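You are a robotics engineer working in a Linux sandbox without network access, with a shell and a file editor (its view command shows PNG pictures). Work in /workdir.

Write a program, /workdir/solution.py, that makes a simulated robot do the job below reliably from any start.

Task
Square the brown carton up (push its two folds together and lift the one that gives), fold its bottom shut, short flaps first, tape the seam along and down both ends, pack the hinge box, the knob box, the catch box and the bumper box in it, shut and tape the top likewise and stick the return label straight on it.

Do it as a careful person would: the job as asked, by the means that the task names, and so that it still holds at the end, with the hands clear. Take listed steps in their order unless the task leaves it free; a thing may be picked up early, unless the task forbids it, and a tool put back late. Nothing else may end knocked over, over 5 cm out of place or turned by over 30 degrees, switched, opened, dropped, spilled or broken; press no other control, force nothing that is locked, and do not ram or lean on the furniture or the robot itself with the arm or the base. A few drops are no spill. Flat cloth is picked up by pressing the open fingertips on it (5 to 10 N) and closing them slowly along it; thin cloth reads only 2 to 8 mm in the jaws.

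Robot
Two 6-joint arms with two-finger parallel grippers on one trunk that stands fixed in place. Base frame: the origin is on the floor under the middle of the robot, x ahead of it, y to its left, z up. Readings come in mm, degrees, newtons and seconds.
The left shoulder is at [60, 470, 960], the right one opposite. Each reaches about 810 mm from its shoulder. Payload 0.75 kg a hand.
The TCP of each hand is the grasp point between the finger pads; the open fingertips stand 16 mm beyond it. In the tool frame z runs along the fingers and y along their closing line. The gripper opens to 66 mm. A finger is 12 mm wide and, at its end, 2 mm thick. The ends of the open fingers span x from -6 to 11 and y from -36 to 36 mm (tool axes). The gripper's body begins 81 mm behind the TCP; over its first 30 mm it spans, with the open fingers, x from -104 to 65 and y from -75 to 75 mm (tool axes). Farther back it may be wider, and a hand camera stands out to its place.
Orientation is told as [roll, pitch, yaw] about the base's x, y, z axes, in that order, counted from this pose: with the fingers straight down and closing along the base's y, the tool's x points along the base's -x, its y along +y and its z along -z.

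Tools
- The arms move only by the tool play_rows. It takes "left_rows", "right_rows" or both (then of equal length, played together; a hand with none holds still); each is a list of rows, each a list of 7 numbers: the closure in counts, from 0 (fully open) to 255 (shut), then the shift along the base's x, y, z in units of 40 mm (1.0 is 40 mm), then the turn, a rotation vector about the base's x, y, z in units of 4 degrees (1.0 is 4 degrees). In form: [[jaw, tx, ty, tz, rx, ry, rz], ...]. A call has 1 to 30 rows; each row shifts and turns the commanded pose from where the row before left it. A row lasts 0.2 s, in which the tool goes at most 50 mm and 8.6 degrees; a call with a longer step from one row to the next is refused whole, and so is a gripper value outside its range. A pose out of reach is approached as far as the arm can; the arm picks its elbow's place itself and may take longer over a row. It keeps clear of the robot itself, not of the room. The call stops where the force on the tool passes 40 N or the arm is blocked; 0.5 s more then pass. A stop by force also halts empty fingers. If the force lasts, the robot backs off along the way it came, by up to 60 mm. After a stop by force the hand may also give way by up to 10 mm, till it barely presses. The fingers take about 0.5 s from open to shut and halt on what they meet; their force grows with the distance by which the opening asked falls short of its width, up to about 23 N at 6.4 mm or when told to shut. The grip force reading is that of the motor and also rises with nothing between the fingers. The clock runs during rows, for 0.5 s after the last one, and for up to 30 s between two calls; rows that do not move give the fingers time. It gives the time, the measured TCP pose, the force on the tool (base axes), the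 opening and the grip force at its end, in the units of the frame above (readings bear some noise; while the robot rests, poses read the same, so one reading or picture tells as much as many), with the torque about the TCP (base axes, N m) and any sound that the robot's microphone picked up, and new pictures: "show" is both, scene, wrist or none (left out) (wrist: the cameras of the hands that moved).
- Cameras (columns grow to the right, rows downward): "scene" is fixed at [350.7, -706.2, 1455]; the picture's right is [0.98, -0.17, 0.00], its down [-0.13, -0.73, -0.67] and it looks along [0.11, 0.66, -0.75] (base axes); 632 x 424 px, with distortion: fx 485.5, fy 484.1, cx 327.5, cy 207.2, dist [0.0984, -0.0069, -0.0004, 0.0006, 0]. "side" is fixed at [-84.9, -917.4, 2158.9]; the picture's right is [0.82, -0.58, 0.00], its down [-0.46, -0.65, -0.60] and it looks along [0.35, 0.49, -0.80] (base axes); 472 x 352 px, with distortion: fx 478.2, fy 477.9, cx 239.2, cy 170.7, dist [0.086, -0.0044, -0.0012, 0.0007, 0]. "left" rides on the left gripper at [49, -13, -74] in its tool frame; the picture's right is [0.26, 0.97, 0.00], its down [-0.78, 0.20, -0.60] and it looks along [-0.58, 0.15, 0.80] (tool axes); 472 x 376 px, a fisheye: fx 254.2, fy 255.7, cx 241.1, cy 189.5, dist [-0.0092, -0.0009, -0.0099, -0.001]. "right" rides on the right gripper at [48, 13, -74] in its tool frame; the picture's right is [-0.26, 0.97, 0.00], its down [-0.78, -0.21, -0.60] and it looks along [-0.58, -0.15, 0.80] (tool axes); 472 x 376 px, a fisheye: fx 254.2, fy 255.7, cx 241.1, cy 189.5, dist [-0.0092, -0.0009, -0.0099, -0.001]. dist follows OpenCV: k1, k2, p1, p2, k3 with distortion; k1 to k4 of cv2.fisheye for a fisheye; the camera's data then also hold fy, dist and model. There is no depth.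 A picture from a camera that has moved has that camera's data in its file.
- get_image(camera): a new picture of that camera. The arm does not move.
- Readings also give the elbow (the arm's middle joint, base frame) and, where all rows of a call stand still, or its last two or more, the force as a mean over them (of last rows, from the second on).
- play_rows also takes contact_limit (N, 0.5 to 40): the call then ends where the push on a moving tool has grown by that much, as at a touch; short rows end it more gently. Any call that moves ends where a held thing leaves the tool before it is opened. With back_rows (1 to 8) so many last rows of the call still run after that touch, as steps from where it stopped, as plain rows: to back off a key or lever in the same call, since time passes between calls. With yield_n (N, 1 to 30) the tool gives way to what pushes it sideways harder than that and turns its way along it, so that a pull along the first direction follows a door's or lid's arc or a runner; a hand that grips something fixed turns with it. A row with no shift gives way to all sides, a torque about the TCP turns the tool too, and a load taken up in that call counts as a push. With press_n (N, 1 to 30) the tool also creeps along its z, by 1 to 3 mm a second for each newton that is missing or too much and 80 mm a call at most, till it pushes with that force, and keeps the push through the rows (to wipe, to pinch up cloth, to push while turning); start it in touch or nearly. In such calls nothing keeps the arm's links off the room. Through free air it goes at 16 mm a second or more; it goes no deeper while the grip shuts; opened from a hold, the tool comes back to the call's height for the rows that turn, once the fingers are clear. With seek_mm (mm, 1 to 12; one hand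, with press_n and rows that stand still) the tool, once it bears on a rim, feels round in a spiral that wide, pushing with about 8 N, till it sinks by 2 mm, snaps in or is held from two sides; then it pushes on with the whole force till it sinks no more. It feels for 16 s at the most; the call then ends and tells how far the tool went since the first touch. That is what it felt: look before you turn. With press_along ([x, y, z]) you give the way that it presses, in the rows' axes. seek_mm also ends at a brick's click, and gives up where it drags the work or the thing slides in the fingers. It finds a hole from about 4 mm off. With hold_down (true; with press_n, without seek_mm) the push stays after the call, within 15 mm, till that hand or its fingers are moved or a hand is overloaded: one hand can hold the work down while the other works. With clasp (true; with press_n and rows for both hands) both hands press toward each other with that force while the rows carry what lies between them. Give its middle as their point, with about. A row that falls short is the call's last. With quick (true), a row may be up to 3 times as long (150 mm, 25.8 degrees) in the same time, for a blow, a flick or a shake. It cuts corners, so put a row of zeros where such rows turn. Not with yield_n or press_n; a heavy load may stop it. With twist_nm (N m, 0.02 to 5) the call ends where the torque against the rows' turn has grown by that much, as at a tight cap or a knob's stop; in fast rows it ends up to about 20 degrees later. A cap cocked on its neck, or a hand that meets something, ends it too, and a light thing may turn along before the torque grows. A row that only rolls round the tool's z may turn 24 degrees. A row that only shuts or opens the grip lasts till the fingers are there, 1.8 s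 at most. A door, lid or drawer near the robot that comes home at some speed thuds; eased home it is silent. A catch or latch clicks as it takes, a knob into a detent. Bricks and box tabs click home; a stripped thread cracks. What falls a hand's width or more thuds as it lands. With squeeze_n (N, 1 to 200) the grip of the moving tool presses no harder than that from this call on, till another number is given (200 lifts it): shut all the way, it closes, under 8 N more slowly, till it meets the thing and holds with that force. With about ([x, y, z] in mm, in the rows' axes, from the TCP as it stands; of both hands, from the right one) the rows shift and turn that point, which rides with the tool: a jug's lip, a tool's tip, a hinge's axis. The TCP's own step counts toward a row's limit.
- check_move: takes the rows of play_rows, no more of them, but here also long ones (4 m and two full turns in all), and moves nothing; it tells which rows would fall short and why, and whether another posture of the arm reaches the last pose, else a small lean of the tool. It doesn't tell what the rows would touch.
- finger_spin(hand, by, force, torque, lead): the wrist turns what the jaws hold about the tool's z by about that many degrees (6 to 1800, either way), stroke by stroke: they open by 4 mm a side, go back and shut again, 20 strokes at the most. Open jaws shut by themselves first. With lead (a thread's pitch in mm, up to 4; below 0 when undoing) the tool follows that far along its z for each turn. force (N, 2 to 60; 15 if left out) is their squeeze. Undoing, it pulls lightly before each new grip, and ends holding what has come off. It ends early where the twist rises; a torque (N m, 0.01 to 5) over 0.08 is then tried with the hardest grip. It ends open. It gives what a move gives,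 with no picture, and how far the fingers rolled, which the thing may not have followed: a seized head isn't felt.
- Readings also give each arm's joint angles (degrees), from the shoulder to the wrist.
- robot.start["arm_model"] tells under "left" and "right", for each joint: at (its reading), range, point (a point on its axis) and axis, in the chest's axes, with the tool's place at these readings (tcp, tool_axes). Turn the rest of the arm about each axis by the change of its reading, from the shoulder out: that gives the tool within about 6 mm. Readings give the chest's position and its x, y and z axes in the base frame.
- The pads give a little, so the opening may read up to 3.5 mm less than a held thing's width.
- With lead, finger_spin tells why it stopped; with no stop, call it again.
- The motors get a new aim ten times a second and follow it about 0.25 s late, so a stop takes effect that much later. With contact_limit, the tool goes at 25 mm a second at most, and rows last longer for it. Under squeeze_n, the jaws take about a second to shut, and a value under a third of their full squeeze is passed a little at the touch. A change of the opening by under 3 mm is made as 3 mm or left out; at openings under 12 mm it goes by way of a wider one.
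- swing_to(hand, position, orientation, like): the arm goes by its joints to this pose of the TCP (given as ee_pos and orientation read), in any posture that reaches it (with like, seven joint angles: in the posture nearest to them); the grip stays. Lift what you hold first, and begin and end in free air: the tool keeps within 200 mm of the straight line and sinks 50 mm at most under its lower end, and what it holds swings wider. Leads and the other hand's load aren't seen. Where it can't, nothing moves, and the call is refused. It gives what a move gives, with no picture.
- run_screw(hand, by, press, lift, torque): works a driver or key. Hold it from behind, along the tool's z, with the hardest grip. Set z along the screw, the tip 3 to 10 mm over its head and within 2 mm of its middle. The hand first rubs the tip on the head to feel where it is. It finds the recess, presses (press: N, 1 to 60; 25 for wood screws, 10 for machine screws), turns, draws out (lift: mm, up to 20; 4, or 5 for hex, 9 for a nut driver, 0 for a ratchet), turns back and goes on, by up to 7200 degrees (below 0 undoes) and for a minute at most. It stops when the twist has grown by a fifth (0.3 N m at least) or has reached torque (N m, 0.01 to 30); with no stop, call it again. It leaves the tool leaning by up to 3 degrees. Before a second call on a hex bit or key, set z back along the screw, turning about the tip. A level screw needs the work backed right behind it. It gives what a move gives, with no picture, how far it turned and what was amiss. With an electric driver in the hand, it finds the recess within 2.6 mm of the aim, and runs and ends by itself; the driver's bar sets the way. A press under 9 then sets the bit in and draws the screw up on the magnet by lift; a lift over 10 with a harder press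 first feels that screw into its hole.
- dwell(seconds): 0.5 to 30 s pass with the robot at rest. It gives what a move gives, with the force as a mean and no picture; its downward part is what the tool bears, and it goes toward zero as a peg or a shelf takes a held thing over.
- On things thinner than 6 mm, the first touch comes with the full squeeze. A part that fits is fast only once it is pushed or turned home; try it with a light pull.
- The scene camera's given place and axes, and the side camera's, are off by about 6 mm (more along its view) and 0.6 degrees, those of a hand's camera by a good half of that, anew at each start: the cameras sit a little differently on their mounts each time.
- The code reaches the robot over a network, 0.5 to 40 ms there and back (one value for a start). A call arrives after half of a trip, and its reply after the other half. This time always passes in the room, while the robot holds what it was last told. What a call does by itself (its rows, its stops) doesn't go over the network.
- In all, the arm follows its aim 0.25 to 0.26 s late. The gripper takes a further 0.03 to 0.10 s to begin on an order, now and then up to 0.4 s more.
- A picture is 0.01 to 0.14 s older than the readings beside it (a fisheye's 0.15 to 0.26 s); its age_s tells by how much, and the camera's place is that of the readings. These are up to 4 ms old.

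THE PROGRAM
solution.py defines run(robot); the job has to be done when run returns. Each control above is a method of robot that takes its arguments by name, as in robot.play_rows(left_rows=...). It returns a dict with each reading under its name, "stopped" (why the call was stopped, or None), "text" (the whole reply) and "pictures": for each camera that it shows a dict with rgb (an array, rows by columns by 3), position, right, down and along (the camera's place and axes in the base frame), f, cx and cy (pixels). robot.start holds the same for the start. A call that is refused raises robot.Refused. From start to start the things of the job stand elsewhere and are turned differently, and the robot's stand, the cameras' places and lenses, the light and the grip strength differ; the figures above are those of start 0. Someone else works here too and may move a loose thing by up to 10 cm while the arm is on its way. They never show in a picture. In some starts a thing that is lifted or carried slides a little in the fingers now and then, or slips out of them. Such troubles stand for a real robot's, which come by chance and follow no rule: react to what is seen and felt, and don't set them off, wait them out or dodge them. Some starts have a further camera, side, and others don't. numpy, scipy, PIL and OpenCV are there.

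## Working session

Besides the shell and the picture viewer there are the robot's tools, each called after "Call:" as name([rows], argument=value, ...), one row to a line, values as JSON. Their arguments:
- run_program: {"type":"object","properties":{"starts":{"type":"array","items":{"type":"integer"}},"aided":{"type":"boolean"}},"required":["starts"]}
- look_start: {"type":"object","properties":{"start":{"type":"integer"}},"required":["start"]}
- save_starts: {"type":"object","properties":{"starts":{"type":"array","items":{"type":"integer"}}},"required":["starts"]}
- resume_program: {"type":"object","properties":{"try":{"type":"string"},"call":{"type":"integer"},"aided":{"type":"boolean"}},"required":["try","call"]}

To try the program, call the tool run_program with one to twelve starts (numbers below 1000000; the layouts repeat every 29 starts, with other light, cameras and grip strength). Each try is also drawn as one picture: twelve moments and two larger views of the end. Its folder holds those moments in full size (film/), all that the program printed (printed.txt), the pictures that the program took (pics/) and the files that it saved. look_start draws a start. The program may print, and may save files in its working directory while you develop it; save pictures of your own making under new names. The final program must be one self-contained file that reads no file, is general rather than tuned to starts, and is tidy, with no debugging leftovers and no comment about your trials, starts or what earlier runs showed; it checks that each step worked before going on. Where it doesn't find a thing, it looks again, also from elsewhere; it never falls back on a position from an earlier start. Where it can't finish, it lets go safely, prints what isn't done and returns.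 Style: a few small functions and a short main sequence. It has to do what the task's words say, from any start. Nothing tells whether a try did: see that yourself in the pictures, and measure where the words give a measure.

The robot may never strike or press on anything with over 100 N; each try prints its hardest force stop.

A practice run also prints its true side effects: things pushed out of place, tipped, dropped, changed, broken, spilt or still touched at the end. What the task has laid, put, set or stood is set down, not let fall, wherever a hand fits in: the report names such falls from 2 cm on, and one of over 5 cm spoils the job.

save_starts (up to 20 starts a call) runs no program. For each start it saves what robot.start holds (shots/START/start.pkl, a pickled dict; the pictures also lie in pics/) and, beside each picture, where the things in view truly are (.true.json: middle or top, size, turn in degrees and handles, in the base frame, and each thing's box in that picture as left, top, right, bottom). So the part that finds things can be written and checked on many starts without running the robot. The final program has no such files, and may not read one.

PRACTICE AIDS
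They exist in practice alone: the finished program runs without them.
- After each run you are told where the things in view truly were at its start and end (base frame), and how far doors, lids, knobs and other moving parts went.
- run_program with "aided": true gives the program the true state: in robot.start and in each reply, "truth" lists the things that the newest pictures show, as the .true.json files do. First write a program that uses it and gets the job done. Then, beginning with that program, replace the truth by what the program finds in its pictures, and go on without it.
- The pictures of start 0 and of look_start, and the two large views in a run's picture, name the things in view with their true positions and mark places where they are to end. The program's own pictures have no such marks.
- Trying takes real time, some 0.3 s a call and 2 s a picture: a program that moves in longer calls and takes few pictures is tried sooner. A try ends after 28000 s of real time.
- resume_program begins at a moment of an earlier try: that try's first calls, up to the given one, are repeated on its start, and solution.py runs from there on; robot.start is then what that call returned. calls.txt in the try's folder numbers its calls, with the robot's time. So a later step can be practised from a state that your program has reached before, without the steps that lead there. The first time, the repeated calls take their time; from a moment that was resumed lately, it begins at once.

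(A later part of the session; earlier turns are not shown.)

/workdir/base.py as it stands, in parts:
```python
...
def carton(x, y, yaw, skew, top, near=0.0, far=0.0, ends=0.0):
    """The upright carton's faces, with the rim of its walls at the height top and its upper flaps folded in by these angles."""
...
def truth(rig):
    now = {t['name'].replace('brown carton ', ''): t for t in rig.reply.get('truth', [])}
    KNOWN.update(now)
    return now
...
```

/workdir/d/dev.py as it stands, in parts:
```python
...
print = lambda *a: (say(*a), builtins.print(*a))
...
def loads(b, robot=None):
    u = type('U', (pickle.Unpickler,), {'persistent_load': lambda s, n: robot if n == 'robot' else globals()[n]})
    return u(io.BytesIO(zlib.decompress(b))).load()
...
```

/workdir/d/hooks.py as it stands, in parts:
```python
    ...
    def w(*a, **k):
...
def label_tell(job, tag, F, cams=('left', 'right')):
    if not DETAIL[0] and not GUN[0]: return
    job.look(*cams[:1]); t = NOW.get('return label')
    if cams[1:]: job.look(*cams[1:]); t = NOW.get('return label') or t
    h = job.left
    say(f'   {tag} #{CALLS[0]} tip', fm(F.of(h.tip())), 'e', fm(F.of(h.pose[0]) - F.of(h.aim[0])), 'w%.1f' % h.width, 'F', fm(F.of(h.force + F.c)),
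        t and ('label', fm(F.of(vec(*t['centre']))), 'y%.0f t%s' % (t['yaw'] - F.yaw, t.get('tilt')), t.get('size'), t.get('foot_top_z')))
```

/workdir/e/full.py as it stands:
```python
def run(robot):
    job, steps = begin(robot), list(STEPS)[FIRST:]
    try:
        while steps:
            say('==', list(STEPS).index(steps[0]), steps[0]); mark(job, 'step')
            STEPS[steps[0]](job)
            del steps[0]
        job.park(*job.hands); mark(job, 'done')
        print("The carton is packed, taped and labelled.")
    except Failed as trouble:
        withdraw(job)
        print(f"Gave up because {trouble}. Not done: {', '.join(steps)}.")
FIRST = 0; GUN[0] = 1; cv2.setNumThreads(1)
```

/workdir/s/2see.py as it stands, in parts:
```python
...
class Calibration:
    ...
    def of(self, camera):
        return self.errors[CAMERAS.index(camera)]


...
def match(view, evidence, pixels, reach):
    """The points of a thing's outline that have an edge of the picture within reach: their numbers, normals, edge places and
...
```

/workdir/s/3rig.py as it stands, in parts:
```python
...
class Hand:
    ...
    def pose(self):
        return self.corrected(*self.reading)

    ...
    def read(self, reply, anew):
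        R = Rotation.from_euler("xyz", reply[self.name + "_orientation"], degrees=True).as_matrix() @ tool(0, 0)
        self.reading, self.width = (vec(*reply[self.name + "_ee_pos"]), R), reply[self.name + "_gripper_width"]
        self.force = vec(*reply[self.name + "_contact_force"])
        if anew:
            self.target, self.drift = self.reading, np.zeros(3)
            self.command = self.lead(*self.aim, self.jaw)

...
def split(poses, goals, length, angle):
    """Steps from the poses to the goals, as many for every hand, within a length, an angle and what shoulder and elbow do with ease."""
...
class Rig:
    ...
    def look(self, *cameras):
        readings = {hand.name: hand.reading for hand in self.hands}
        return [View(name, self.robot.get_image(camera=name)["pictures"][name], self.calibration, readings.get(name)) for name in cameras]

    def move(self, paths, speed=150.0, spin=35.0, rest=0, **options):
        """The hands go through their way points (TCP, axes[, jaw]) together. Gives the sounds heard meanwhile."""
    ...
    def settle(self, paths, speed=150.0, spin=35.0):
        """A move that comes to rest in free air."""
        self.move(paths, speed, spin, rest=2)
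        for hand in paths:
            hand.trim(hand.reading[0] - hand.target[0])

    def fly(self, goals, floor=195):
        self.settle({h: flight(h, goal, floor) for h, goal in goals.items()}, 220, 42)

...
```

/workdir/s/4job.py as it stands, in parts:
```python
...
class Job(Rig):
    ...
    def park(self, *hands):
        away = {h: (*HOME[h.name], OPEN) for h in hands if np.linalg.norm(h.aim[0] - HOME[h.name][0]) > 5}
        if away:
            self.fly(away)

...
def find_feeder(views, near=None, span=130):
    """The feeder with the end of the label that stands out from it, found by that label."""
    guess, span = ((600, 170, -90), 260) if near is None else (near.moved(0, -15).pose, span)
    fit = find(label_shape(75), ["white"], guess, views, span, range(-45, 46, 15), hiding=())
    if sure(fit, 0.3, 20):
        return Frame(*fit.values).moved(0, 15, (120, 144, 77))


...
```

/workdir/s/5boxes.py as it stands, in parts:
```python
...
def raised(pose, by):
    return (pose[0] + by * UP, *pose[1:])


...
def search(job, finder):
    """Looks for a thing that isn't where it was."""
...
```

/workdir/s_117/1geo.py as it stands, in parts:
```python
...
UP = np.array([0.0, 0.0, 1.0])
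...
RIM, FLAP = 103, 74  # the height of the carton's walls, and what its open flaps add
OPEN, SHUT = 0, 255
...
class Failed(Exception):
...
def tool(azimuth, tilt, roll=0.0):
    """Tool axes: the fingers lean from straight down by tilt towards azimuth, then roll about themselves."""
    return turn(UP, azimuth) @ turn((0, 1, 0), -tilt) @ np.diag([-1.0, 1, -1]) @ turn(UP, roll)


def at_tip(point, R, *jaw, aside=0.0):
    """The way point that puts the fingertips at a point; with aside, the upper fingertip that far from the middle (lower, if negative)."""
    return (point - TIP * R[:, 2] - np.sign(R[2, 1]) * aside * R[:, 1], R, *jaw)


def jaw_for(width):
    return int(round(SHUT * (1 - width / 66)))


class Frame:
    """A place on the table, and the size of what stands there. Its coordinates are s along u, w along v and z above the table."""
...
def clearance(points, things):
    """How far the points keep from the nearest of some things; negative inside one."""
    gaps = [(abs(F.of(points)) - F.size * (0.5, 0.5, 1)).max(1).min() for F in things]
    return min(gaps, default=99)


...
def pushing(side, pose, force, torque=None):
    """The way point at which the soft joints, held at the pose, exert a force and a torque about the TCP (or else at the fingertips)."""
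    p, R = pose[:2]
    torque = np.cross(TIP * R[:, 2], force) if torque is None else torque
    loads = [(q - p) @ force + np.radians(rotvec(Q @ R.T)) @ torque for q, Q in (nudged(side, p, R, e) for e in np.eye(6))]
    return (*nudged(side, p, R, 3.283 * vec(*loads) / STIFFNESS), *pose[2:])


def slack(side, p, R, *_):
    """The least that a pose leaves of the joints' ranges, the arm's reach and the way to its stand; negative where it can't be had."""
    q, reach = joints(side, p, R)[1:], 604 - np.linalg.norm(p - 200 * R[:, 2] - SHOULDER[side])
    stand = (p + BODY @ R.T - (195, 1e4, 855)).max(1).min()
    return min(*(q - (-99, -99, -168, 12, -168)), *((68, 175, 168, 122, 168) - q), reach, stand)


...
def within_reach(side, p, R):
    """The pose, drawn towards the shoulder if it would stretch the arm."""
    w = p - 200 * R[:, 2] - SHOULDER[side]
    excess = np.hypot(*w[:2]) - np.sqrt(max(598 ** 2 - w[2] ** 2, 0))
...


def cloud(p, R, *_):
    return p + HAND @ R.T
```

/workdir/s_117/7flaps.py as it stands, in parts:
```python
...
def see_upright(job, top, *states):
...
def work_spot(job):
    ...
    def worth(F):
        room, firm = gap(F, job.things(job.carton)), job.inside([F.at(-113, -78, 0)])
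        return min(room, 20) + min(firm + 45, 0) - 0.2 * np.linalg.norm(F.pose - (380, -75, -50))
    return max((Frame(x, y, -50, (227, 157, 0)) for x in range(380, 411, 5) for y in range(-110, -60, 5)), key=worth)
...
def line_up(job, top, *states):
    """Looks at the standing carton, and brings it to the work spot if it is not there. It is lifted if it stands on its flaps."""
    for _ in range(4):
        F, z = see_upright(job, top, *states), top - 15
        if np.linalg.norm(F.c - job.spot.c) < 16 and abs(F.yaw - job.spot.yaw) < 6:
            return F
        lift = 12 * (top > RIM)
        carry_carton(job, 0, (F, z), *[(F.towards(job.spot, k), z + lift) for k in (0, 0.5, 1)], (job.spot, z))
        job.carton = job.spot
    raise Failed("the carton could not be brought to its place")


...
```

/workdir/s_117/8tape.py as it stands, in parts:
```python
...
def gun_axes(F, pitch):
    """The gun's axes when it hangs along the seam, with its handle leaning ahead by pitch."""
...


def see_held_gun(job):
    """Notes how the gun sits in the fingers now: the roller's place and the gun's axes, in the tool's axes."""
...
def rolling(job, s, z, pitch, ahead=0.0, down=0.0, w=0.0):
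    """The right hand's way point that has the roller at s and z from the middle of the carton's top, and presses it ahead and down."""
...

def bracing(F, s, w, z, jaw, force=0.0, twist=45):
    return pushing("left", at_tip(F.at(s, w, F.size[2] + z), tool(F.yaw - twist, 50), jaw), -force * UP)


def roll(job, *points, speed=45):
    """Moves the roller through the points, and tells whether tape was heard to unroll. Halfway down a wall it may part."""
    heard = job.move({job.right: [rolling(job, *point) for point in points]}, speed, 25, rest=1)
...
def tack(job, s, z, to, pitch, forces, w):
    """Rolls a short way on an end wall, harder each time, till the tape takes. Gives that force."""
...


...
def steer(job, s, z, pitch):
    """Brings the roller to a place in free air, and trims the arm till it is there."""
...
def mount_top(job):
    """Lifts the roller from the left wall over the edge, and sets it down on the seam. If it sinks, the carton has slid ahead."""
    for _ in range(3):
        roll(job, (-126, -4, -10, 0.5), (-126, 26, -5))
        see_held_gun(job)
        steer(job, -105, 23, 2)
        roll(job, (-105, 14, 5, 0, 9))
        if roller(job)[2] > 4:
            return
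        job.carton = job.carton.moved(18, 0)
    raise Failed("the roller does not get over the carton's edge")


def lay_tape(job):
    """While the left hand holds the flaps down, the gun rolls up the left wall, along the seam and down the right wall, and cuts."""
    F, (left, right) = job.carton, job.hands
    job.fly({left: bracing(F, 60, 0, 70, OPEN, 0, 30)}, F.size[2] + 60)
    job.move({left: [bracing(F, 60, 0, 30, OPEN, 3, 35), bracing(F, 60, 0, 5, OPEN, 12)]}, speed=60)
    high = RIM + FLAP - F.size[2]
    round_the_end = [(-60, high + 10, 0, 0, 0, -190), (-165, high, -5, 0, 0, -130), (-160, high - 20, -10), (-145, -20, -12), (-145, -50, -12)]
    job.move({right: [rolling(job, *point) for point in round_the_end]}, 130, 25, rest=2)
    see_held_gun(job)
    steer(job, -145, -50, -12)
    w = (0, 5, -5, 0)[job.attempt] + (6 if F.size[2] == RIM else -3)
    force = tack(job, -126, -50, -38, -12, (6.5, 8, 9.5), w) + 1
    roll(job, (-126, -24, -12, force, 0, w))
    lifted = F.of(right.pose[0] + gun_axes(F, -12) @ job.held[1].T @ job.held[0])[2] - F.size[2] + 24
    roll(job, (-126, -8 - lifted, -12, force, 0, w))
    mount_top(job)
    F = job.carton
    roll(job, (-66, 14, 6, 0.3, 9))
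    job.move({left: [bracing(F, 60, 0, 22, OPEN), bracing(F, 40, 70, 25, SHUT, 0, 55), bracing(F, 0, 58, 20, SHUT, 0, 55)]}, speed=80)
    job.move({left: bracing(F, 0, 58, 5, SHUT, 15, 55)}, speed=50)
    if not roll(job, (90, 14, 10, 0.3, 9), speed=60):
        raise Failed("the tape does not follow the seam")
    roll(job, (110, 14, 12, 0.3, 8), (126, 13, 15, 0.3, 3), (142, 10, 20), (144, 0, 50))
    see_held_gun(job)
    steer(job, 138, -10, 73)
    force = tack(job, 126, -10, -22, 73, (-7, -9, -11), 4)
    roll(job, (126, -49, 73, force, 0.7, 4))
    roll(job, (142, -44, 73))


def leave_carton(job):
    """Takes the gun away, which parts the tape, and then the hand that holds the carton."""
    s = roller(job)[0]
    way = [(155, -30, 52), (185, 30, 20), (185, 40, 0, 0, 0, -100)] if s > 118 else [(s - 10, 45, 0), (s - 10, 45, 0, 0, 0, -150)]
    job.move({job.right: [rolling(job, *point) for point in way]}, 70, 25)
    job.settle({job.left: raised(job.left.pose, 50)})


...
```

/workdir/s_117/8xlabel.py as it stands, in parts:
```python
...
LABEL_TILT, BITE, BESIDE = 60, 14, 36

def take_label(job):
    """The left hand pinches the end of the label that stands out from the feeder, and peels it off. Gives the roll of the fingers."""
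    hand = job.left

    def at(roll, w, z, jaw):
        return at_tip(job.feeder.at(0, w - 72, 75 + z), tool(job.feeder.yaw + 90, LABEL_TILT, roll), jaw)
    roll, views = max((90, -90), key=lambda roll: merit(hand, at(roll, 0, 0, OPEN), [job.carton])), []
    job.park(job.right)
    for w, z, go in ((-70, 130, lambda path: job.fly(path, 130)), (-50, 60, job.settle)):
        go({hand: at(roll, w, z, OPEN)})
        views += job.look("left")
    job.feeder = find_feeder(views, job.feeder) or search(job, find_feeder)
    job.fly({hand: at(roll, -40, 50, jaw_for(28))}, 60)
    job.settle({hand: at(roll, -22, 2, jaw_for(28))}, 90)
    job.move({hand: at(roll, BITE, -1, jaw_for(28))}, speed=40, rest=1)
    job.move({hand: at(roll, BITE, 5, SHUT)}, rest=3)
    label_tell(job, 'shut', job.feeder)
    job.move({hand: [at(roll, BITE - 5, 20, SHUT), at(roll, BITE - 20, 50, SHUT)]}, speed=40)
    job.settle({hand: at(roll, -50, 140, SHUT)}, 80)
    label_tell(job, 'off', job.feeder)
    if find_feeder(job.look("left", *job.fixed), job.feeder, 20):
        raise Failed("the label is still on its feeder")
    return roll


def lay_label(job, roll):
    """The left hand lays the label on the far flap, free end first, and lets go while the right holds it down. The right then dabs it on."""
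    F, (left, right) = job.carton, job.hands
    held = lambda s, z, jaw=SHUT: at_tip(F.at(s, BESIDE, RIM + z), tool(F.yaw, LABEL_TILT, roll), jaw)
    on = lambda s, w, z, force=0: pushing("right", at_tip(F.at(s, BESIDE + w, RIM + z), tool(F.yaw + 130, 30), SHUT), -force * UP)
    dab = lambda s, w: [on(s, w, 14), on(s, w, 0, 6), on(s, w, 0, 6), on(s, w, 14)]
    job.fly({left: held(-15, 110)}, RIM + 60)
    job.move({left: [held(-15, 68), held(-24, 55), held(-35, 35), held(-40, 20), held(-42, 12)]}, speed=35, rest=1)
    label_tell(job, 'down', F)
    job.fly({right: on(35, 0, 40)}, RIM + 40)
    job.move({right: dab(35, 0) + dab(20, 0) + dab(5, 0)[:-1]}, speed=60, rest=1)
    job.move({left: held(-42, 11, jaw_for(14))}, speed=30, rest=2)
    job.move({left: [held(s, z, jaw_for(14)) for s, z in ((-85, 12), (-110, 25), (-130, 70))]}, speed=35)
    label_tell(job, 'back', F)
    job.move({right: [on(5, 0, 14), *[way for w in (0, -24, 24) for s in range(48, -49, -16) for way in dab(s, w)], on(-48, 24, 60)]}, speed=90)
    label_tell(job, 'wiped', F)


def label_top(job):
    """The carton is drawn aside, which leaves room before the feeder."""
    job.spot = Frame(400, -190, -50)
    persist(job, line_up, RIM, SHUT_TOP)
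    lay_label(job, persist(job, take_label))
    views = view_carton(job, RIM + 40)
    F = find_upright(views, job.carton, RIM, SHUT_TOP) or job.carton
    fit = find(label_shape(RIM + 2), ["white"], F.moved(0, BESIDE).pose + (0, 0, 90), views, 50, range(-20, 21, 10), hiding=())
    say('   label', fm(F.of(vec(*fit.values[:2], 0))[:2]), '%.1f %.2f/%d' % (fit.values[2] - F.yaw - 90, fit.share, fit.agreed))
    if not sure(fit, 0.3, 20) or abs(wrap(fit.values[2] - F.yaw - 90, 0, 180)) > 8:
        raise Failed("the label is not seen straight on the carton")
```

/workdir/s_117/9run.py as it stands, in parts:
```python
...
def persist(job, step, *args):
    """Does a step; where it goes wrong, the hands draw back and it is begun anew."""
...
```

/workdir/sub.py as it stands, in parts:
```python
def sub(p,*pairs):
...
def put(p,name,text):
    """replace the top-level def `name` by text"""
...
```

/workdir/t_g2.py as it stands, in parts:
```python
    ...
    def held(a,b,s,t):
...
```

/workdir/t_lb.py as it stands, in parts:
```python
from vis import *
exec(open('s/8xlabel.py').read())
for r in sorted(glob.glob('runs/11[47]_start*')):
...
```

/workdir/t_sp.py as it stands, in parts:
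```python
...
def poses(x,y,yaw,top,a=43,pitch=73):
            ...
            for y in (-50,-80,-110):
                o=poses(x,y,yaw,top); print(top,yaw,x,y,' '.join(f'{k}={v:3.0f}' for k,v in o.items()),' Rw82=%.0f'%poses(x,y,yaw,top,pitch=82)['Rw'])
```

```bash
cd /workdir; cat > t_lw.py <<'E'
import glob,re,json
rows=[]
for D in sorted(glob.glob('runs/11[1347]_start*')):
    try: G={d['call']:d for d in map(json.loads,open(D+'/truth.jsonl'))}
    except: continue
    S=[]
    for l in open(D+'/log.txt'):
        m=re.match(r' +([-0-9,]+) (\S*) rd (\S+) #(\d+) tr (\S+) (p\S+ s\S+ y\S+) h (\S+) g (\S+) a(-?\d+) F (\S+) w(\d+)',l)
        if m:
            if m[1].startswith('-145'): S=[]
            S.append(m)
            if m[1].startswith('-105,14') and sum(x[1].startswith('-105,14') for x in S)==1:
                c=int(S[0][4]); g=next(G[k]['right_grasp_force'] for k in range(c,0,-1) if k in G and 'right_grasp_force' in G[k])
                W=[x for x in S if x[1].startswith('-126') and x[1].count(',')>2]; U=[x for x in S if x[1].startswith('-126,26')]; P=S[-2]
                h=lambda x:x[2].replace('rip','r').replace('snap','S')
                rows.append(f"{'BROKE' if 'snap' in m[2] else 'ok   '} {D[5:8]}_{D[14:]:2} g{g:.0f} wcmd{W[0][1].split(',')[-1]:>2} pre{S[0][5].split(',')[1]:>3} wall "+' '.join(x[5][5:]+h(x) for x in W)+f" {W[-1][6]} up {U[0][5]}{h(U[0])} over {P[5]}{h(P)} down {m[5]}{h(m)}")
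print('\n'.join(sorted(rows)))
E
python3 t_lw.py
```

```text
BROKE 111_0  g22 wcmd 6 pre  1 wall -9,-43rSr -9,-29 -10,-12 p-8 s-3 y-2 up -129,4,17 over -101,-0,23 down -102,-2,13Sr
BROKE 111_0  g22 wcmd 6 pre  3 wall -6,-41rSrSrSr -10,-29 -10,-12 p-8 s-3 y-1 up -129,8,18 over -103,1,35 down -103,-2,14Sr
BROKE 111_0  g23 wcmd 6 pre  1 wall -6,-42rSrSr -9,-28 -9,-14 p-8 s-3 y-1 up -127,11,21 over -102,5,33 down -102,3,13Sr
BROKE 111_8  g22 wcmd 6 pre  2 wall -10,-45r -12,-32 -12,-16 p-8 s-4 y-2 up -127,-1,14 over -102,1,20 down -103,1,13Sr
BROKE 111_8  g22 wcmd 6 pre  2 wall -7,-45r -9,-33 -11,-17 p-8 s-3 y-2 up -127,1,13 over -101,4,20 down -103,-0,13Sr
BROKE 111_8  g22 wcmd 6 pre  3 wall -6,-44rSr -10,-31 -9,-20 p-8 s-3 y-2 up -127,2,14 over -101,1,18 down -103,-1,13Sr
BROKE 114_12 g20 wcmd-3 pre  4 wall -4,-36r -8,-23 -9,-11 p-7 s-2 y-4 up -131,24,24 over -105,4,25 down -105,-1,13Sr
BROKE 114_15 g30 wcmd 1 pre  2 wall -7,-51rSr -13,-37 -15,-11 p-9 s-3 y-1 up -131,-15,11 over -106,7,29 down -103,7,13Sr
BROKE 114_18 g23 wcmd 6 pre  5 wall -3,-45rSr -3,-35r -7,-18 p-8 s-3 y-2 up -123,-6,9 over -96,5,19 down -100,4,13Sr
BROKE 117_24 g27 wcmd-3 pre  2 wall -10,-37r -14,-23 -13,-14 p-8 s-2 y-4 up -131,2,22 over -101,-0,25 down -101,-4,13Sr
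BROKE 117_29 g19 wcmd 6 pre  3 wall -4,-41rSrSr -8,-26 -10,-15 p-8 s-4 y-1 up -129,5,17 over -99,-1,23 down -101,-2,13Sr
BROKE 117_35 g21 wcmd-3 pre  8 wall -5,-46r -9,-32 -9,-17 p-7 s-0 y-4 up -124,11,11 over -96,7,25 down -98,4,13Sr
ok    111_0  g23 wcmd 6 pre  9 wall 6,-39r 3,-24r 2,-11r p-8 s-2 y-4 up -129,18,20 over -101,10,25 down -103,10,13r
ok    111_1  g32 wcmd 6 pre  0 wall -3,-40rSr -5,-26r -7,-13 p-10 s-1 y-2 up -134,6,18 over -101,-1,20 down -105,-2,13r
ok    111_1  g32 wcmd 6 pre  6 wall 3,-41r 2,-27r 3,-8r p-11 s-0 y-3 up -133,8,18 over -96,6,18 down -100,5,13r
ok    111_11 g32 wcmd 6 pre  7 wall 6,-41r 3,-27r 4,-11r p-10 s1 y-3 up -133,16,22 over -102,-0,20 down -107,-1,13r
ok    111_11 g32 wcmd 6 pre -1 wall -3,-38rSr -4,-26 -4,-11 p-10 s-0 y-0 up -131,10,18 over -102,-1,19 down -103,-3,13r
ok    111_2  g32 wcmd 6 pre 11 wall 8,-39r 6,-27r 7,-10r p-9 s0 y-3 up -132,18,19 over -100,-1,24 down -104,-1,13r
ok    111_3  g26 wcmd 6 pre  1 wall 0,-42r -2,-30r -2,-12r p-9 s-1 y-3 up -138,8,14 over -107,1,28 down -108,1,12r
ok    111_3  g26 wcmd 6 pre -4 wall -6,-35rSr -10,-27 -12,-16 p-9 s-2 y-2 up -137,3,15 over -103,0,25 down -104,-2,13r
ok    111_4  g32 wcmd 6 pre  9 wall 11,-38r 8,-24 8,-9r p-10 s1 y-2 up -131,14,18 over -105,3,22 down -106,1,13r
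ok    111_5  g32 wcmd 6 pre  2 wall 9,-28r 10,-9r 11,-4 p-13 s1 y-2 up -151,10,33 over -119,12,26 down -126,6,-4
ok    111_6  g32 wcmd 6 pre  3 wall 2,-42r 1,-28r -1,-16r p-9 s0 y-4 up -133,7,15 over -101,9,18 down -105,6,13r
ok    111_7  g30 wcmd 6 pre  9 wall 10,-31r 6,-19 8,-11r p-10 s1 y-2 up -134,19,25 over -102,12,27 down -105,7,13r
ok    111_7  g30 wcmd 6 pre -1 wall -1,-45rSr -3,-30r -5,-11r p-10 s-2 y-0 up -133,7,16 over -103,9,30 down -102,8,13r
ok    111_8  g21 wcmd 6 pre  4 wall 1,-44r -3,-31r -4,-14 p-8 s-1 y-4 up -130,6,17 over -100,7,20 down -103,5,13r
ok    111_9  g32 wcmd 6 pre  1 wall -0,-42rSr -4,-29r -5,-15 p-9 s-1 y-0 up -133,5,17 over -103,2,19 down -104,2,13r
ok    111_9  g33 wcmd 6 pre  7 wall 8,-39r 4,-26r 5,-13r p-9 s0 y-2 up -132,9,18 over -106,6,20 down -106,4,13r
ok    113_2  g32 wcmd 6 pre  2 wall 3,-37rSrSr 1,-26 -1,-15r p-8 s-2 y-0 up -126,5,18 over -98,1,25 down -101,-1,13r
ok    114_12 g20 wcmd 6 pre  4 wall 0,-42rSrSr -3,-25r -4,-12 p-8 s-2 y-0 up -127,10,17 over -104,-1,21 down -106,-3,13r
ok    114_12 g21 wcmd 2 pre  8 wall 4,-43r -0,-28r 2,-13r p-8 s-1 y-2 up -128,8,14 over -104,-3,24 down -107,-4,13r
ok    114_13 g24 wcmd 6 pre  3 wall -3,-41r -5,-26r -5,-11 p-8 s-2 y-1 up -126,-2,17 over -98,1,27 down -102,0,13r
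ok    114_13 g25 wcmd-3 pre 13 wall 5,-31r 4,-17r 5,-11 p-8 s0 y-3 up -132,22,27 over -100,10,31 down -102,3,14r
ok    114_15 g30 wcmd 6 pre  3 wall -0,-37rr -4,-24 -4,-12r p-10 s-2 y-1 up -133,-5,18 over -103,-1,21 down -104,-4,13r
ok    114_15 g30 wcmd-3 pre  3 wall 1,-41r -5,-27r -4,-13r p-9 s-1 y-3 up -135,4,18 over -103,8,20 down -106,6,13r
ok    114_16 g32 wcmd 6 pre  5 wall 4,-40rSrSr 3,-25r 0,-10r p-9 s-1 y-0 up -128,8,15 over -97,-0,24 down -100,-1,13r
ok    114_16 g32 wcmd-3 pre 12 wall 6,-31r 3,-17r 2,-11 p-8 s0 y-3 up -129,17,29 over -98,12,25 down -97,10,13r
ok    114_17 g23 wcmd 6 pre  9 wall 3,-41rSr -0,-30r -3,-15 p-7 s-2 y-1 up -126,3,16 over -97,4,22 down -101,1,13r
ok    114_17 g23 wcmd-3 pre 11 wall 1,-42r -3,-27r -5,-14 p-7 s-2 y-4 up -126,11,16 over -101,11,27 down -100,11,14r
ok    114_18 g22 wcmd-3 pre  9 wall 1,-42r -2,-25r -3,-15 p-8 s-1 y-3 up -128,9,21 over -99,14,23 down -103,11,13r
ok    114_18 g23 wcmd11 pre  4 wall 2,-46rSr -2,-35r -2,-17r p-8 s-3 y-2 up -127,-4,11 over -99,-0,18 down -98,1,13r
ok    114_19 g32 wcmd 1 pre  7 wall 1,-41rSr -3,-31r -1,-12r p-9 s-1 y-1 up -132,11,20 over -99,5,20 down -102,4,13r
ok    114_19 g32 wcmd-3 pre  7 wall -2,-41r -4,-28r -4,-13r p-9 s-0 y-4 up -131,13,17 over -98,8,20 down -101,5,13r
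ok    114_21 g27 wcmd 6 pre  1 wall 6,-43rSr 1,-27r -0,-12r p-8 s-1 y-0 up -129,9,17 over -100,2,23 down -104,-4,13r
ok    114_21 g27 wcmd-3 pre  5 wall -1,-39r -3,-27r -5,-10 p-8 s-1 y-3 up -130,13,19 over -100,10,21 down -104,8,13r
ok    114_22 g26 wcmd-3 pre  8 wall 5,-37r 0,-25 1,-9r p-9 s-0 y-4 up -132,11,19 over -96,13,29 down -98,10,13r
ok    117_24 g27 wcmd 2 pre -3 wall -7,-42r -7,-28r -8,-13 p-8 s-2 y-4 up -129,2,17 over -101,-3,25 down -104,-4,13r
ok    117_24 g27 wcmd 6 pre  4 wall 2,-39rSr 0,-22r -2,-15r p-9 s-1 y-2 up -129,4,15 over -94,14,21 down -95,14,14
ok    117_24 g27 wcmd11 pre  1 wall 5,-42rSr 3,-27r 2,-16r p-9 s-1 y-0 up -128,2,16 over -96,-3,21 down -99,-7,13r
ok    117_25 g28 wcmd 1 pre  6 wall 1,-38rSr 0,-26r -2,-16r p-10 s0 y-0 up -135,1,16 over -104,2,18 down -106,2,13r
ok    117_25 g28 wcmd 2 pre 12 wall 11,-35r 10,-19 10,-15r p-9 s3 y-2 up -135,11,23 over -104,10,20 down -105,8,14r
ok    117_25 g28 wcmd 6 pre  3 wall 11,-41r 5,-30r 4,-15r p-10 s-0 y1 up -133,-5,16 over -105,8,20 down -108,7,13r
ok    117_25 g28 wcmd-3 pre 11 wall 14,-38r 11,-24r 11,-14r p-10 s2 y-2 up -136,17,22 over -107,14,23 down -108,9,13r
ok    117_25 g28 wcmd11 pre  8 wall 13,-44rSr 10,-27r 9,-19 p-11 s1 y1 up -139,0,15r over -110,1,20 down -125,-8,-9r
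ok    117_26 g25 wcmd-3 pre  6 wall 3,-32r -0,-18 -1,-13r p-10 s-1 y-3 up -132,27,24 over -103,11,26 down -105,7,13r
ok    117_26 g26 wcmd 6 pre  3 wall 6,-31r 4,-18r 4,-14 p-10 s-2 y-2 up -132,25,23 over -106,10,26 down -107,7,13r
ok    117_29 g19 wcmd 1 pre -9 wall -6,-25r -10,-10 -12,-13 p-6 s-3 y-1 up -135,10,32 over -98,4,26 down -101,-0,13r
ok    117_29 g19 wcmd 6 pre  0 wall -3,-39rSr -3,-26r -6,-14 p-7 s-2 y-2 up -127,16,16 over -101,-5,22 down -101,-6,14r
ok    117_29 g19 wcmd11 pre -4 wall -2,-36r -6,-22 -4,-11 p-8 s-4 y-1 up -128,11,19 over -100,6,23 down -100,2,13r
ok    117_29 g20 wcmd-3 pre  9 wall 2,-39r -2,-25r -1,-12 p-8 s-1 y-3 up -128,14,20 over -100,10,24 down -101,8,13r
ok    117_30 g25 wcmd-3 pre  8 wall 4,-36r 0,-25 1,-13r p-9 s1 y-3 up -135,18,20 over -105,6,23 down -103,4,13r
ok    117_30 g26 wcmd 6 pre  7 wall 7,-38rSr 6,-25 7,-12r p-9 s0 y-1 up -134,3,18 over -104,4,21 down -105,2,13r
ok    117_32 g24 wcmd 6 pre  3 wall 0,-41rSrSr -3,-28r -4,-16 p-8 s-2 y-1 up -124,-3,15 over -102,4,21 down -102,-0,13r
ok    117_32 g24 wcmd-3 pre  7 wall 1,-37r -3,-24 -2,-13 p-8 s-0 y-5 up -128,9,20 over -101,5,26 down -102,4,13r
ok    117_33 g32 wcmd 6 pre  3 wall 3,-45rSr -0,-30r -1,-17r p-9 s-1 y-0 up -126,-6,13 over -98,5,24 down -102,5,13r
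ok    117_33 g32 wcmd-3 pre  7 wall 0,-45r -3,-27r -4,-16r p-8 s-1 y-3 up -134,-0,18 over -104,7,20 down -106,6,12r
ok    117_34 g31 wcmd 2 pre  2 wall 1,-39r -1,-26r 0,-9r p-9 s1 y-0 up -125,2,20 over -100,-3,22 down -102,-9,14r
ok    117_34 g32 wcmd 6 pre -7 wall -7,-41r -7,-27r -11,-12 p-9 s-2 y-0 up -128,-3,17 over -103,-10,26 down -107,-10,13r
ok    117_34 g32 wcmd-3 pre  6 wall 1,-38r 1,-24r 1,-11r p-9 s1 y-2 up -128,11,21 over -100,-4,22 down -105,-6,13r
ok    117_34 g32 wcmd-3 pre -3 wall -9,-35r -5,-24 -3,-8r p-9 s0 y-3 up -134,10,25 over -105,-0,26 down -106,-6,13r
ok    117_34 g32 wcmd-8 pre -2 wall -2,-38r -6,-22 -7,-10r p-10 s1 y-1 up -140,6,19 over -114,-1,22 down -125,-12,-4
ok    117_35 g22 wcmd 2 pre 12 wall 6,-46r 2,-31r 1,-18 p-7 s1 y-4 up -118,10,14r over -90,14,17 down -92,11,14r
ok    117_35 g22 wcmd-3 pre 10 wall 2,-39r -1,-25r -2,-19 p-8 s0 y-3 up -127,8,20 over -101,11,23 down -102,8,14r
ok    117_39 g32 wcmd 6 pre  5 wall 10,-32r 9,-16r 6,-13 p-9 s-1 y-2 up -132,14,21 over -106,6,23 down -107,4,13r
ok    117_39 g32 wcmd-3 pre 10 wall 4,-34r 2,-20 2,-11r p-9 s0 y-3 up -132,12,24 over -102,13,25 down -102,8,13r
```

```bash
cd /workdir; python3 - <<'E'
from sub import *
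put('s/8tape.py','bracing','''def bracing(F, s, w, z, jaw, force=0.0, twist=45):
    """The left fingers on the carton's top. The hand turns out of the gun's way by twist, or by as much of it as the arm can."""
    at = lambda less, z: at_tip(F.at(s - 2 * less * (w > 0), w, F.size[2] + z), tool(F.yaw - twist + less, 50), jaw)
    less = max(range(0, 16, 3), key=lambda less: min(slack("left", *at(less, 5)), slack("left", *at(less, 50)), 9))
    return pushing("left", at(less, z), -force * UP)
''')
put('s/8tape.py','lay_tape','''def tape_up(job, firm):
    """Brings the gun round to the left wall, starts the tape there and rolls it up to the edge."""
    F, hand, high = job.carton, job.right, RIM + FLAP - job.carton.size[2]
    round_the_end = [(-60, high + 10, 0, 0, 0, -190), (-165, high, -5, 0, 0, -130), (-160, high - 20, -10), (-145, -20, -12), (-145, -50, -12)]
    job.move({hand: [rolling(job, *point) for point in round_the_end]}, 130, 25, rest=2)
    see_held_gun(job)
    steer(job, -145, -50, -12)
    w = (0, 4, -4, 0)[job.attempt] + (4 if high else -5) + 9 - 5 * firm
    force = tack(job, -126, -50, -38, -12, (6.5, 8, 9.5), w) + 1
    roll(job, (-126, -24, -12, force, 0, w))
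    lifted = F.of(hand.pose[0] + gun_axes(F, -12) @ job.held[1].T @ job.held[0])[2] - F.size[2] + 24
    roll(job, (-126, -8 - lifted, -12, force, 0, w))


def tape_down(job, firm):
    """Swings the gun round the right edge, and rolls down that wall."""
    pitch = max((73, 70, 67, 64), key=lambda pitch: min(slack("right", *rolling(job, 142, -44, pitch)), 2))
    z, force, w = -11 - 5 * firm - job.attempt, -6.3 - 0.7 * firm, max(12 - 16 * firm, 4)
    roll(job, (110, 14, 12, 0.3, 8, -4), (126, 13, 15, 0.3, 3, -2), (142, 10, 20), (144, 0, 50))
    see_held_gun(job)
    steer(job, 138, z, pitch)
    force = tack(job, 126, z, z - 12, pitch, (force, force - 2, force - 4), w)
    roll(job, (126, -51, pitch, force, 0.7, w))
    roll(job, (142, -44, pitch))


def lay_tape(job):
    """While the left hand holds the flaps down, the gun rolls up the left wall, along the seam and down the right wall.
    The less firm the grip, the farther the gun gives way in the fingers."""
    F, left, firm = job.carton, job.left, np.interp(job.reply["right_grasp_force"], (21, 31), (0, 1))
    job.fly({left: bracing(F, 60, 0, 70, OPEN, 0, 30)}, F.size[2] + 60)
    job.move({left: [bracing(F, 60, 0, 30, OPEN, 3, 35), bracing(F, 60, 0, 5, OPEN, 12)]}, speed=60)
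    tape_up(job, firm)
    mount_top(job)
    F = job.carton
    roll(job, (-66, 14, 6, 0.3, 9, -2))
    job.move({left: [bracing(F, 60, 0, 22, OPEN), bracing(F, 40, 70, 25, SHUT, 0, 55), bracing(F, 0, 58, 20, SHUT, 0, 55)]}, speed=80)
    job.move({left: bracing(F, 0, 58, 5, SHUT, 15, 55)}, speed=50)
    if not roll(job, (90, 14, 10, 0.3, 9, -4), speed=60):
        raise Failed("the tape does not follow the seam")
    tape_down(job, firm)
''')
sub('s/8tape.py',("roll(job, (-105, 14, 5, 0, 9))","roll(job, (-105, 14, 5, 0, 9, -1))"),
 ("job.settle({job.left: raised(job.left.pose, 50)})","job.settle({job.left: within_reach(\"left\", *raised(job.left.pose, 50))})"))
sub('s/7flaps.py',("min(firm + 45, 0) - 0.2 * np.linalg.norm(F.pose - (380, -75, -50))","min(firm + 54, 0) - 0.2 * np.linalg.norm(F.pose - (380, -80, -50))"),
 ("""    for _ in range(4):
        F, z = see_upright(job, top, *states), top - 15
        if np.linalg.norm(F.c - job.spot.c) < 16 and abs(F.yaw - job.spot.yaw) < 6:
            return F
""","""    for tries in range(4):
        F, z = see_upright(job, top, *states), top - 15
        span = (-150, 350) if min(F.flaps) > 35 else (-75, 75)  # the tape gun's hand goes far beyond the shut carton
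        if max(np.linalg.norm(F.at(s, 0, 0) - job.spot.at(s, 0, 0)) for s in span) < 16 + 2 * tries and abs(F.yaw - job.spot.yaw) < 6:
            return F
"""))
put('s/8xlabel.py','take_label','''def peeling(job, w, z, jaw=SHUT):
    """The left fingers at the end of the label that stands out from the feeder."""
    return at_tip(job.feeder.at(0, w - 72, 75 + z), tool(job.feeder.yaw + 90, LABEL_TILT, 90), jaw)


def take_label(job):
    """The left hand pinches the label's end, and peels it off."""
    hand, views = job.left, []
    job.park(job.right)
    for w, z, go in ((-70, 130, lambda path: job.fly(path, 130)), (-50, 60, job.settle)):
        go({hand: peeling(job, w, z, OPEN)})
        views += job.look("left")
    job.feeder = find_feeder(views, job.feeder) or search(job, find_feeder)
    job.fly({hand: peeling(job, -40, 50, jaw_for(28))}, 60)
    job.settle({hand: peeling(job, -22, 2, jaw_for(28))}, 90)
    job.move({hand: peeling(job, BITE, -1, jaw_for(28))}, speed=40, rest=1)
    job.move({hand: peeling(job, BITE, 5)}, rest=3)
    label_tell(job, 'shut', job.feeder)
    job.move({hand: [peeling(job, BITE - 5, 20), peeling(job, BITE - 20, 50)]}, speed=40)
    job.settle({hand: peeling(job, -50, 140)}, 80)
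    label_tell(job, 'off', job.feeder)
    if find_feeder(job.look("left", *job.fixed), job.feeder, 20):
        raise Failed("the label is still on its feeder")
''')
sub('s/8xlabel.py',("def lay_label(job, roll):","def lay_label(job):"),("tool(F.yaw, LABEL_TILT, roll)","tool(F.yaw, LABEL_TILT, 90)"),
 ("""    job.spot = Frame(400, -190, -50)
""","""    hand = np.vstack([cloud(*peeling(job, w, 0)) for w in (-22, 0)])
    job.spot = max((Frame(400, y, -49, job.carton.size) for y in (-190, -197, -204)), key=lambda F: min(clearance(hand, [F]), 10))
"""),("    lay_label(job, persist(job, take_label))\n","    persist(job, take_label)\n    lay_label(job)\n"))
E
cat > t_sp2.py <<'E'
from t_sp import *
exec(open('s/8xlabel.py').read())
for top in (177,103):
    for x,y,yaw in ((380,-80,-50),(400,-80,-50),(410,-85,-50),(400,-90,-50),(400,-80,-52.5),(400,-80,-47.5),(380,-70,-52),(405,-90,-52)):
        o=poses(x,y,yaw,top); print(top,yaw,x,y,' '.join(f'{k}={v:3.0f}' for k,v in o.items()),' Rw64=%.0f'%poses(x,y,yaw,top,pitch=64)['Rw'])
for y in (-190,-204):
    F=Frame(400,y,-49); held = lambda s, z: at_tip(F.at(s, BESIDE, RIM + z), tool(F.yaw, LABEL_TILT, 90))
    print(y,[int(slack('left',*held(s,z))) for s,z in ((-15,110),(-15,68),(-42,12),(-130,70))],[int(slack('right',*at_tip(F.at(s,BESIDE+w,RIM),tool(F.yaw+130,30)))) for s in (-48,48) for w in (-24,24)],[int(slack(side,*at_tip(F.at(end*(113+o),0,88+up),tool(F.yaw+90+75*end,41,35*end)))) for side,end in (('left',-1),('right',1)) for o,up in ((0,0),(25,6),(45,85))])
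for r in ('117_start34','114_start16','117_start26','117_start25'):
    import re
    job=loads(open(f"runs/{r}/ck_{re.findall(r'take_label. #(.d+)'.replace('.d',chr(92)+'d'),open(f'runs/{r}/log.txt').read())[-1]}.bin",'rb').read())[0]
    hand = np.vstack([cloud(*peeling(job, w, 0)) for w in (-22, 0)]); print(r,[round(clearance(hand,[Frame(400,y,-49,job.carton.size)])) for y in (-190,-197,-204)],job.carton.size)
E
python3 t_sp2.py
```

```text
177 -50 380 -80 Lw=  3 Rw= 18 b1= 14 b2= 18 lf= 27 rf= 11 sl= 33 sr= 28  Rw64=27
177 -50 400 -80 Lw=  1 Rw= 13 b1= 14 b2= 18 lf= 22 rf= 11 sl= 34 sr= 24  Rw64=22
177 -50 410 -85 Lw=  4 Rw=  9 b1= 12 b2= 18 lf= 19 rf= 11 sl= 35 sr= 22  Rw64=19
177 -50 400 -90 Lw=  9 Rw= 13 b1= 13 b2= 15 lf= 21 rf= 10 sl= 35 sr= 25  Rw64=22
177 -52.5 400 -80 Lw=-10 Rw= 18 b1= 12 b2= 19 lf= 19 rf= 12 sl= 33 sr= 27  Rw64=27
177 -47.5 400 -80 Lw= 12 Rw=  6 b1= 14 b2= 16 lf= 26 rf= 10 sl= 34 sr= 20  Rw64=16
177 -52 380 -70 Lw=-14 Rw= 22 b1= 16 b2= 18 lf= 26 rf= 13 sl= 31 sr= 30  Rw64=31
177 -52 405 -90 Lw=  0 Rw= 16 b1= 10 b2= 13 lf= 16 rf= 11 sl= 35 sr= 26  Rw64=24
103 -50 380 -80 Lw=  4 Rw= 11 b1= 10 b2= 14 lf= 22 rf=  0 sl= 15 sr= 26  Rw64=22
103 -50 400 -80 Lw=  2 Rw=  6 b1=  7 b2= 14 lf= 18 rf= -0 sl= 24 sr= 23  Rw64=17
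103 -50 410 -85 Lw=  5 Rw=  3 b1=  8 b2= 14 lf= 15 rf= -1 sl= 25 sr= 22  Rw64=15
103 -50 400 -90 Lw= 10 Rw=  6 b1=  8 b2= 12 lf= 17 rf= -1 sl= 25 sr= 24  Rw64=17
103 -52.5 400 -80 Lw= -8 Rw= 11 b1=  8 b2= 11 lf= 15 rf=  1 sl= 23 sr= 24  Rw64=21
103 -47.5 400 -80 Lw= 13 Rw= -0 b1=  9 b2= 12 lf= 21 rf= -2 sl= 24 sr= 22  Rw64=12
103 -52 380 -70 Lw=-12 Rw= 15 b1= 10 b2= 14 lf= 21 rf=  3 sl= 15 sr= 26  Rw64=25
103 -52 405 -90 Lw=  2 Rw=  9 b1=  8 b2= 12 lf= 13 rf= -0 sl= 25 sr= 24  Rw64=19
-190 [8, 4, 1, 5] [21, 24, 29, 32] [19, 9, 29, 29, 28, 32]
-204 [10, 6, 2, 5] [21, 24, 30, 32] [19, 9, 31, 30, 28, 31]
117_start34 [3, 8, 11] [227. 157. 103.]
114_start16 [20, 22, 27] [227. 157. 103.]
117_start26 [11, 14, 18] [227. 157. 103.]
117_start25 [78, 83, 87] [227. 157. 103.]
```

```bash
cd /workdir && cat mk.sh && ls s e d && wc -l s/*.py && ./mk.sh e/full.py && python3 -m py_compile solution.py && echo ok
```

```text
#!/bin/bash
# mk.sh e/X.py [try call]   (try: 068 or 068_start6)
cd /workdir; cat s/[0-9]*.py d/dev.py d/hooks.py "$1" > solution.py
if [ -n "$2" ]; then echo "RESUME = '$(base64 -w0 $(ls runs/$2*/ck_$3.bin | head -1))'" >> solution.py; fi
python3 -m py_compile solution.py
d:
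dev.py
hooks.py

e:
a1.py
a2.py
a3.py
a4.py
a5.py
a6.py
a7.py
a8.py
b1.py
b2.py
b3.py
b4.py
b5.py
b6.py
b7.py
b8.py
b9.py
drop.py
full.py
ld.py
lf.py
r7.py
tk.py
x1.py

s:
1geo.py
2see.py
3rig.py
4job.py
5boxes.py
6carton.py
7flaps.py
8pack.py
8tape.py
8xlabel.py
9run.py
  188 s/1geo.py
  245 s/2see.py
  138 s/3rig.py
  105 s/4job.py
  156 s/5boxes.py
  105 s/6carton.py
  228 s/7flaps.py
  122 s/8pack.py
  233 s/8tape.py
   63 s/8xlabel.py
   89 s/9run.py
 1672 total
ok
```

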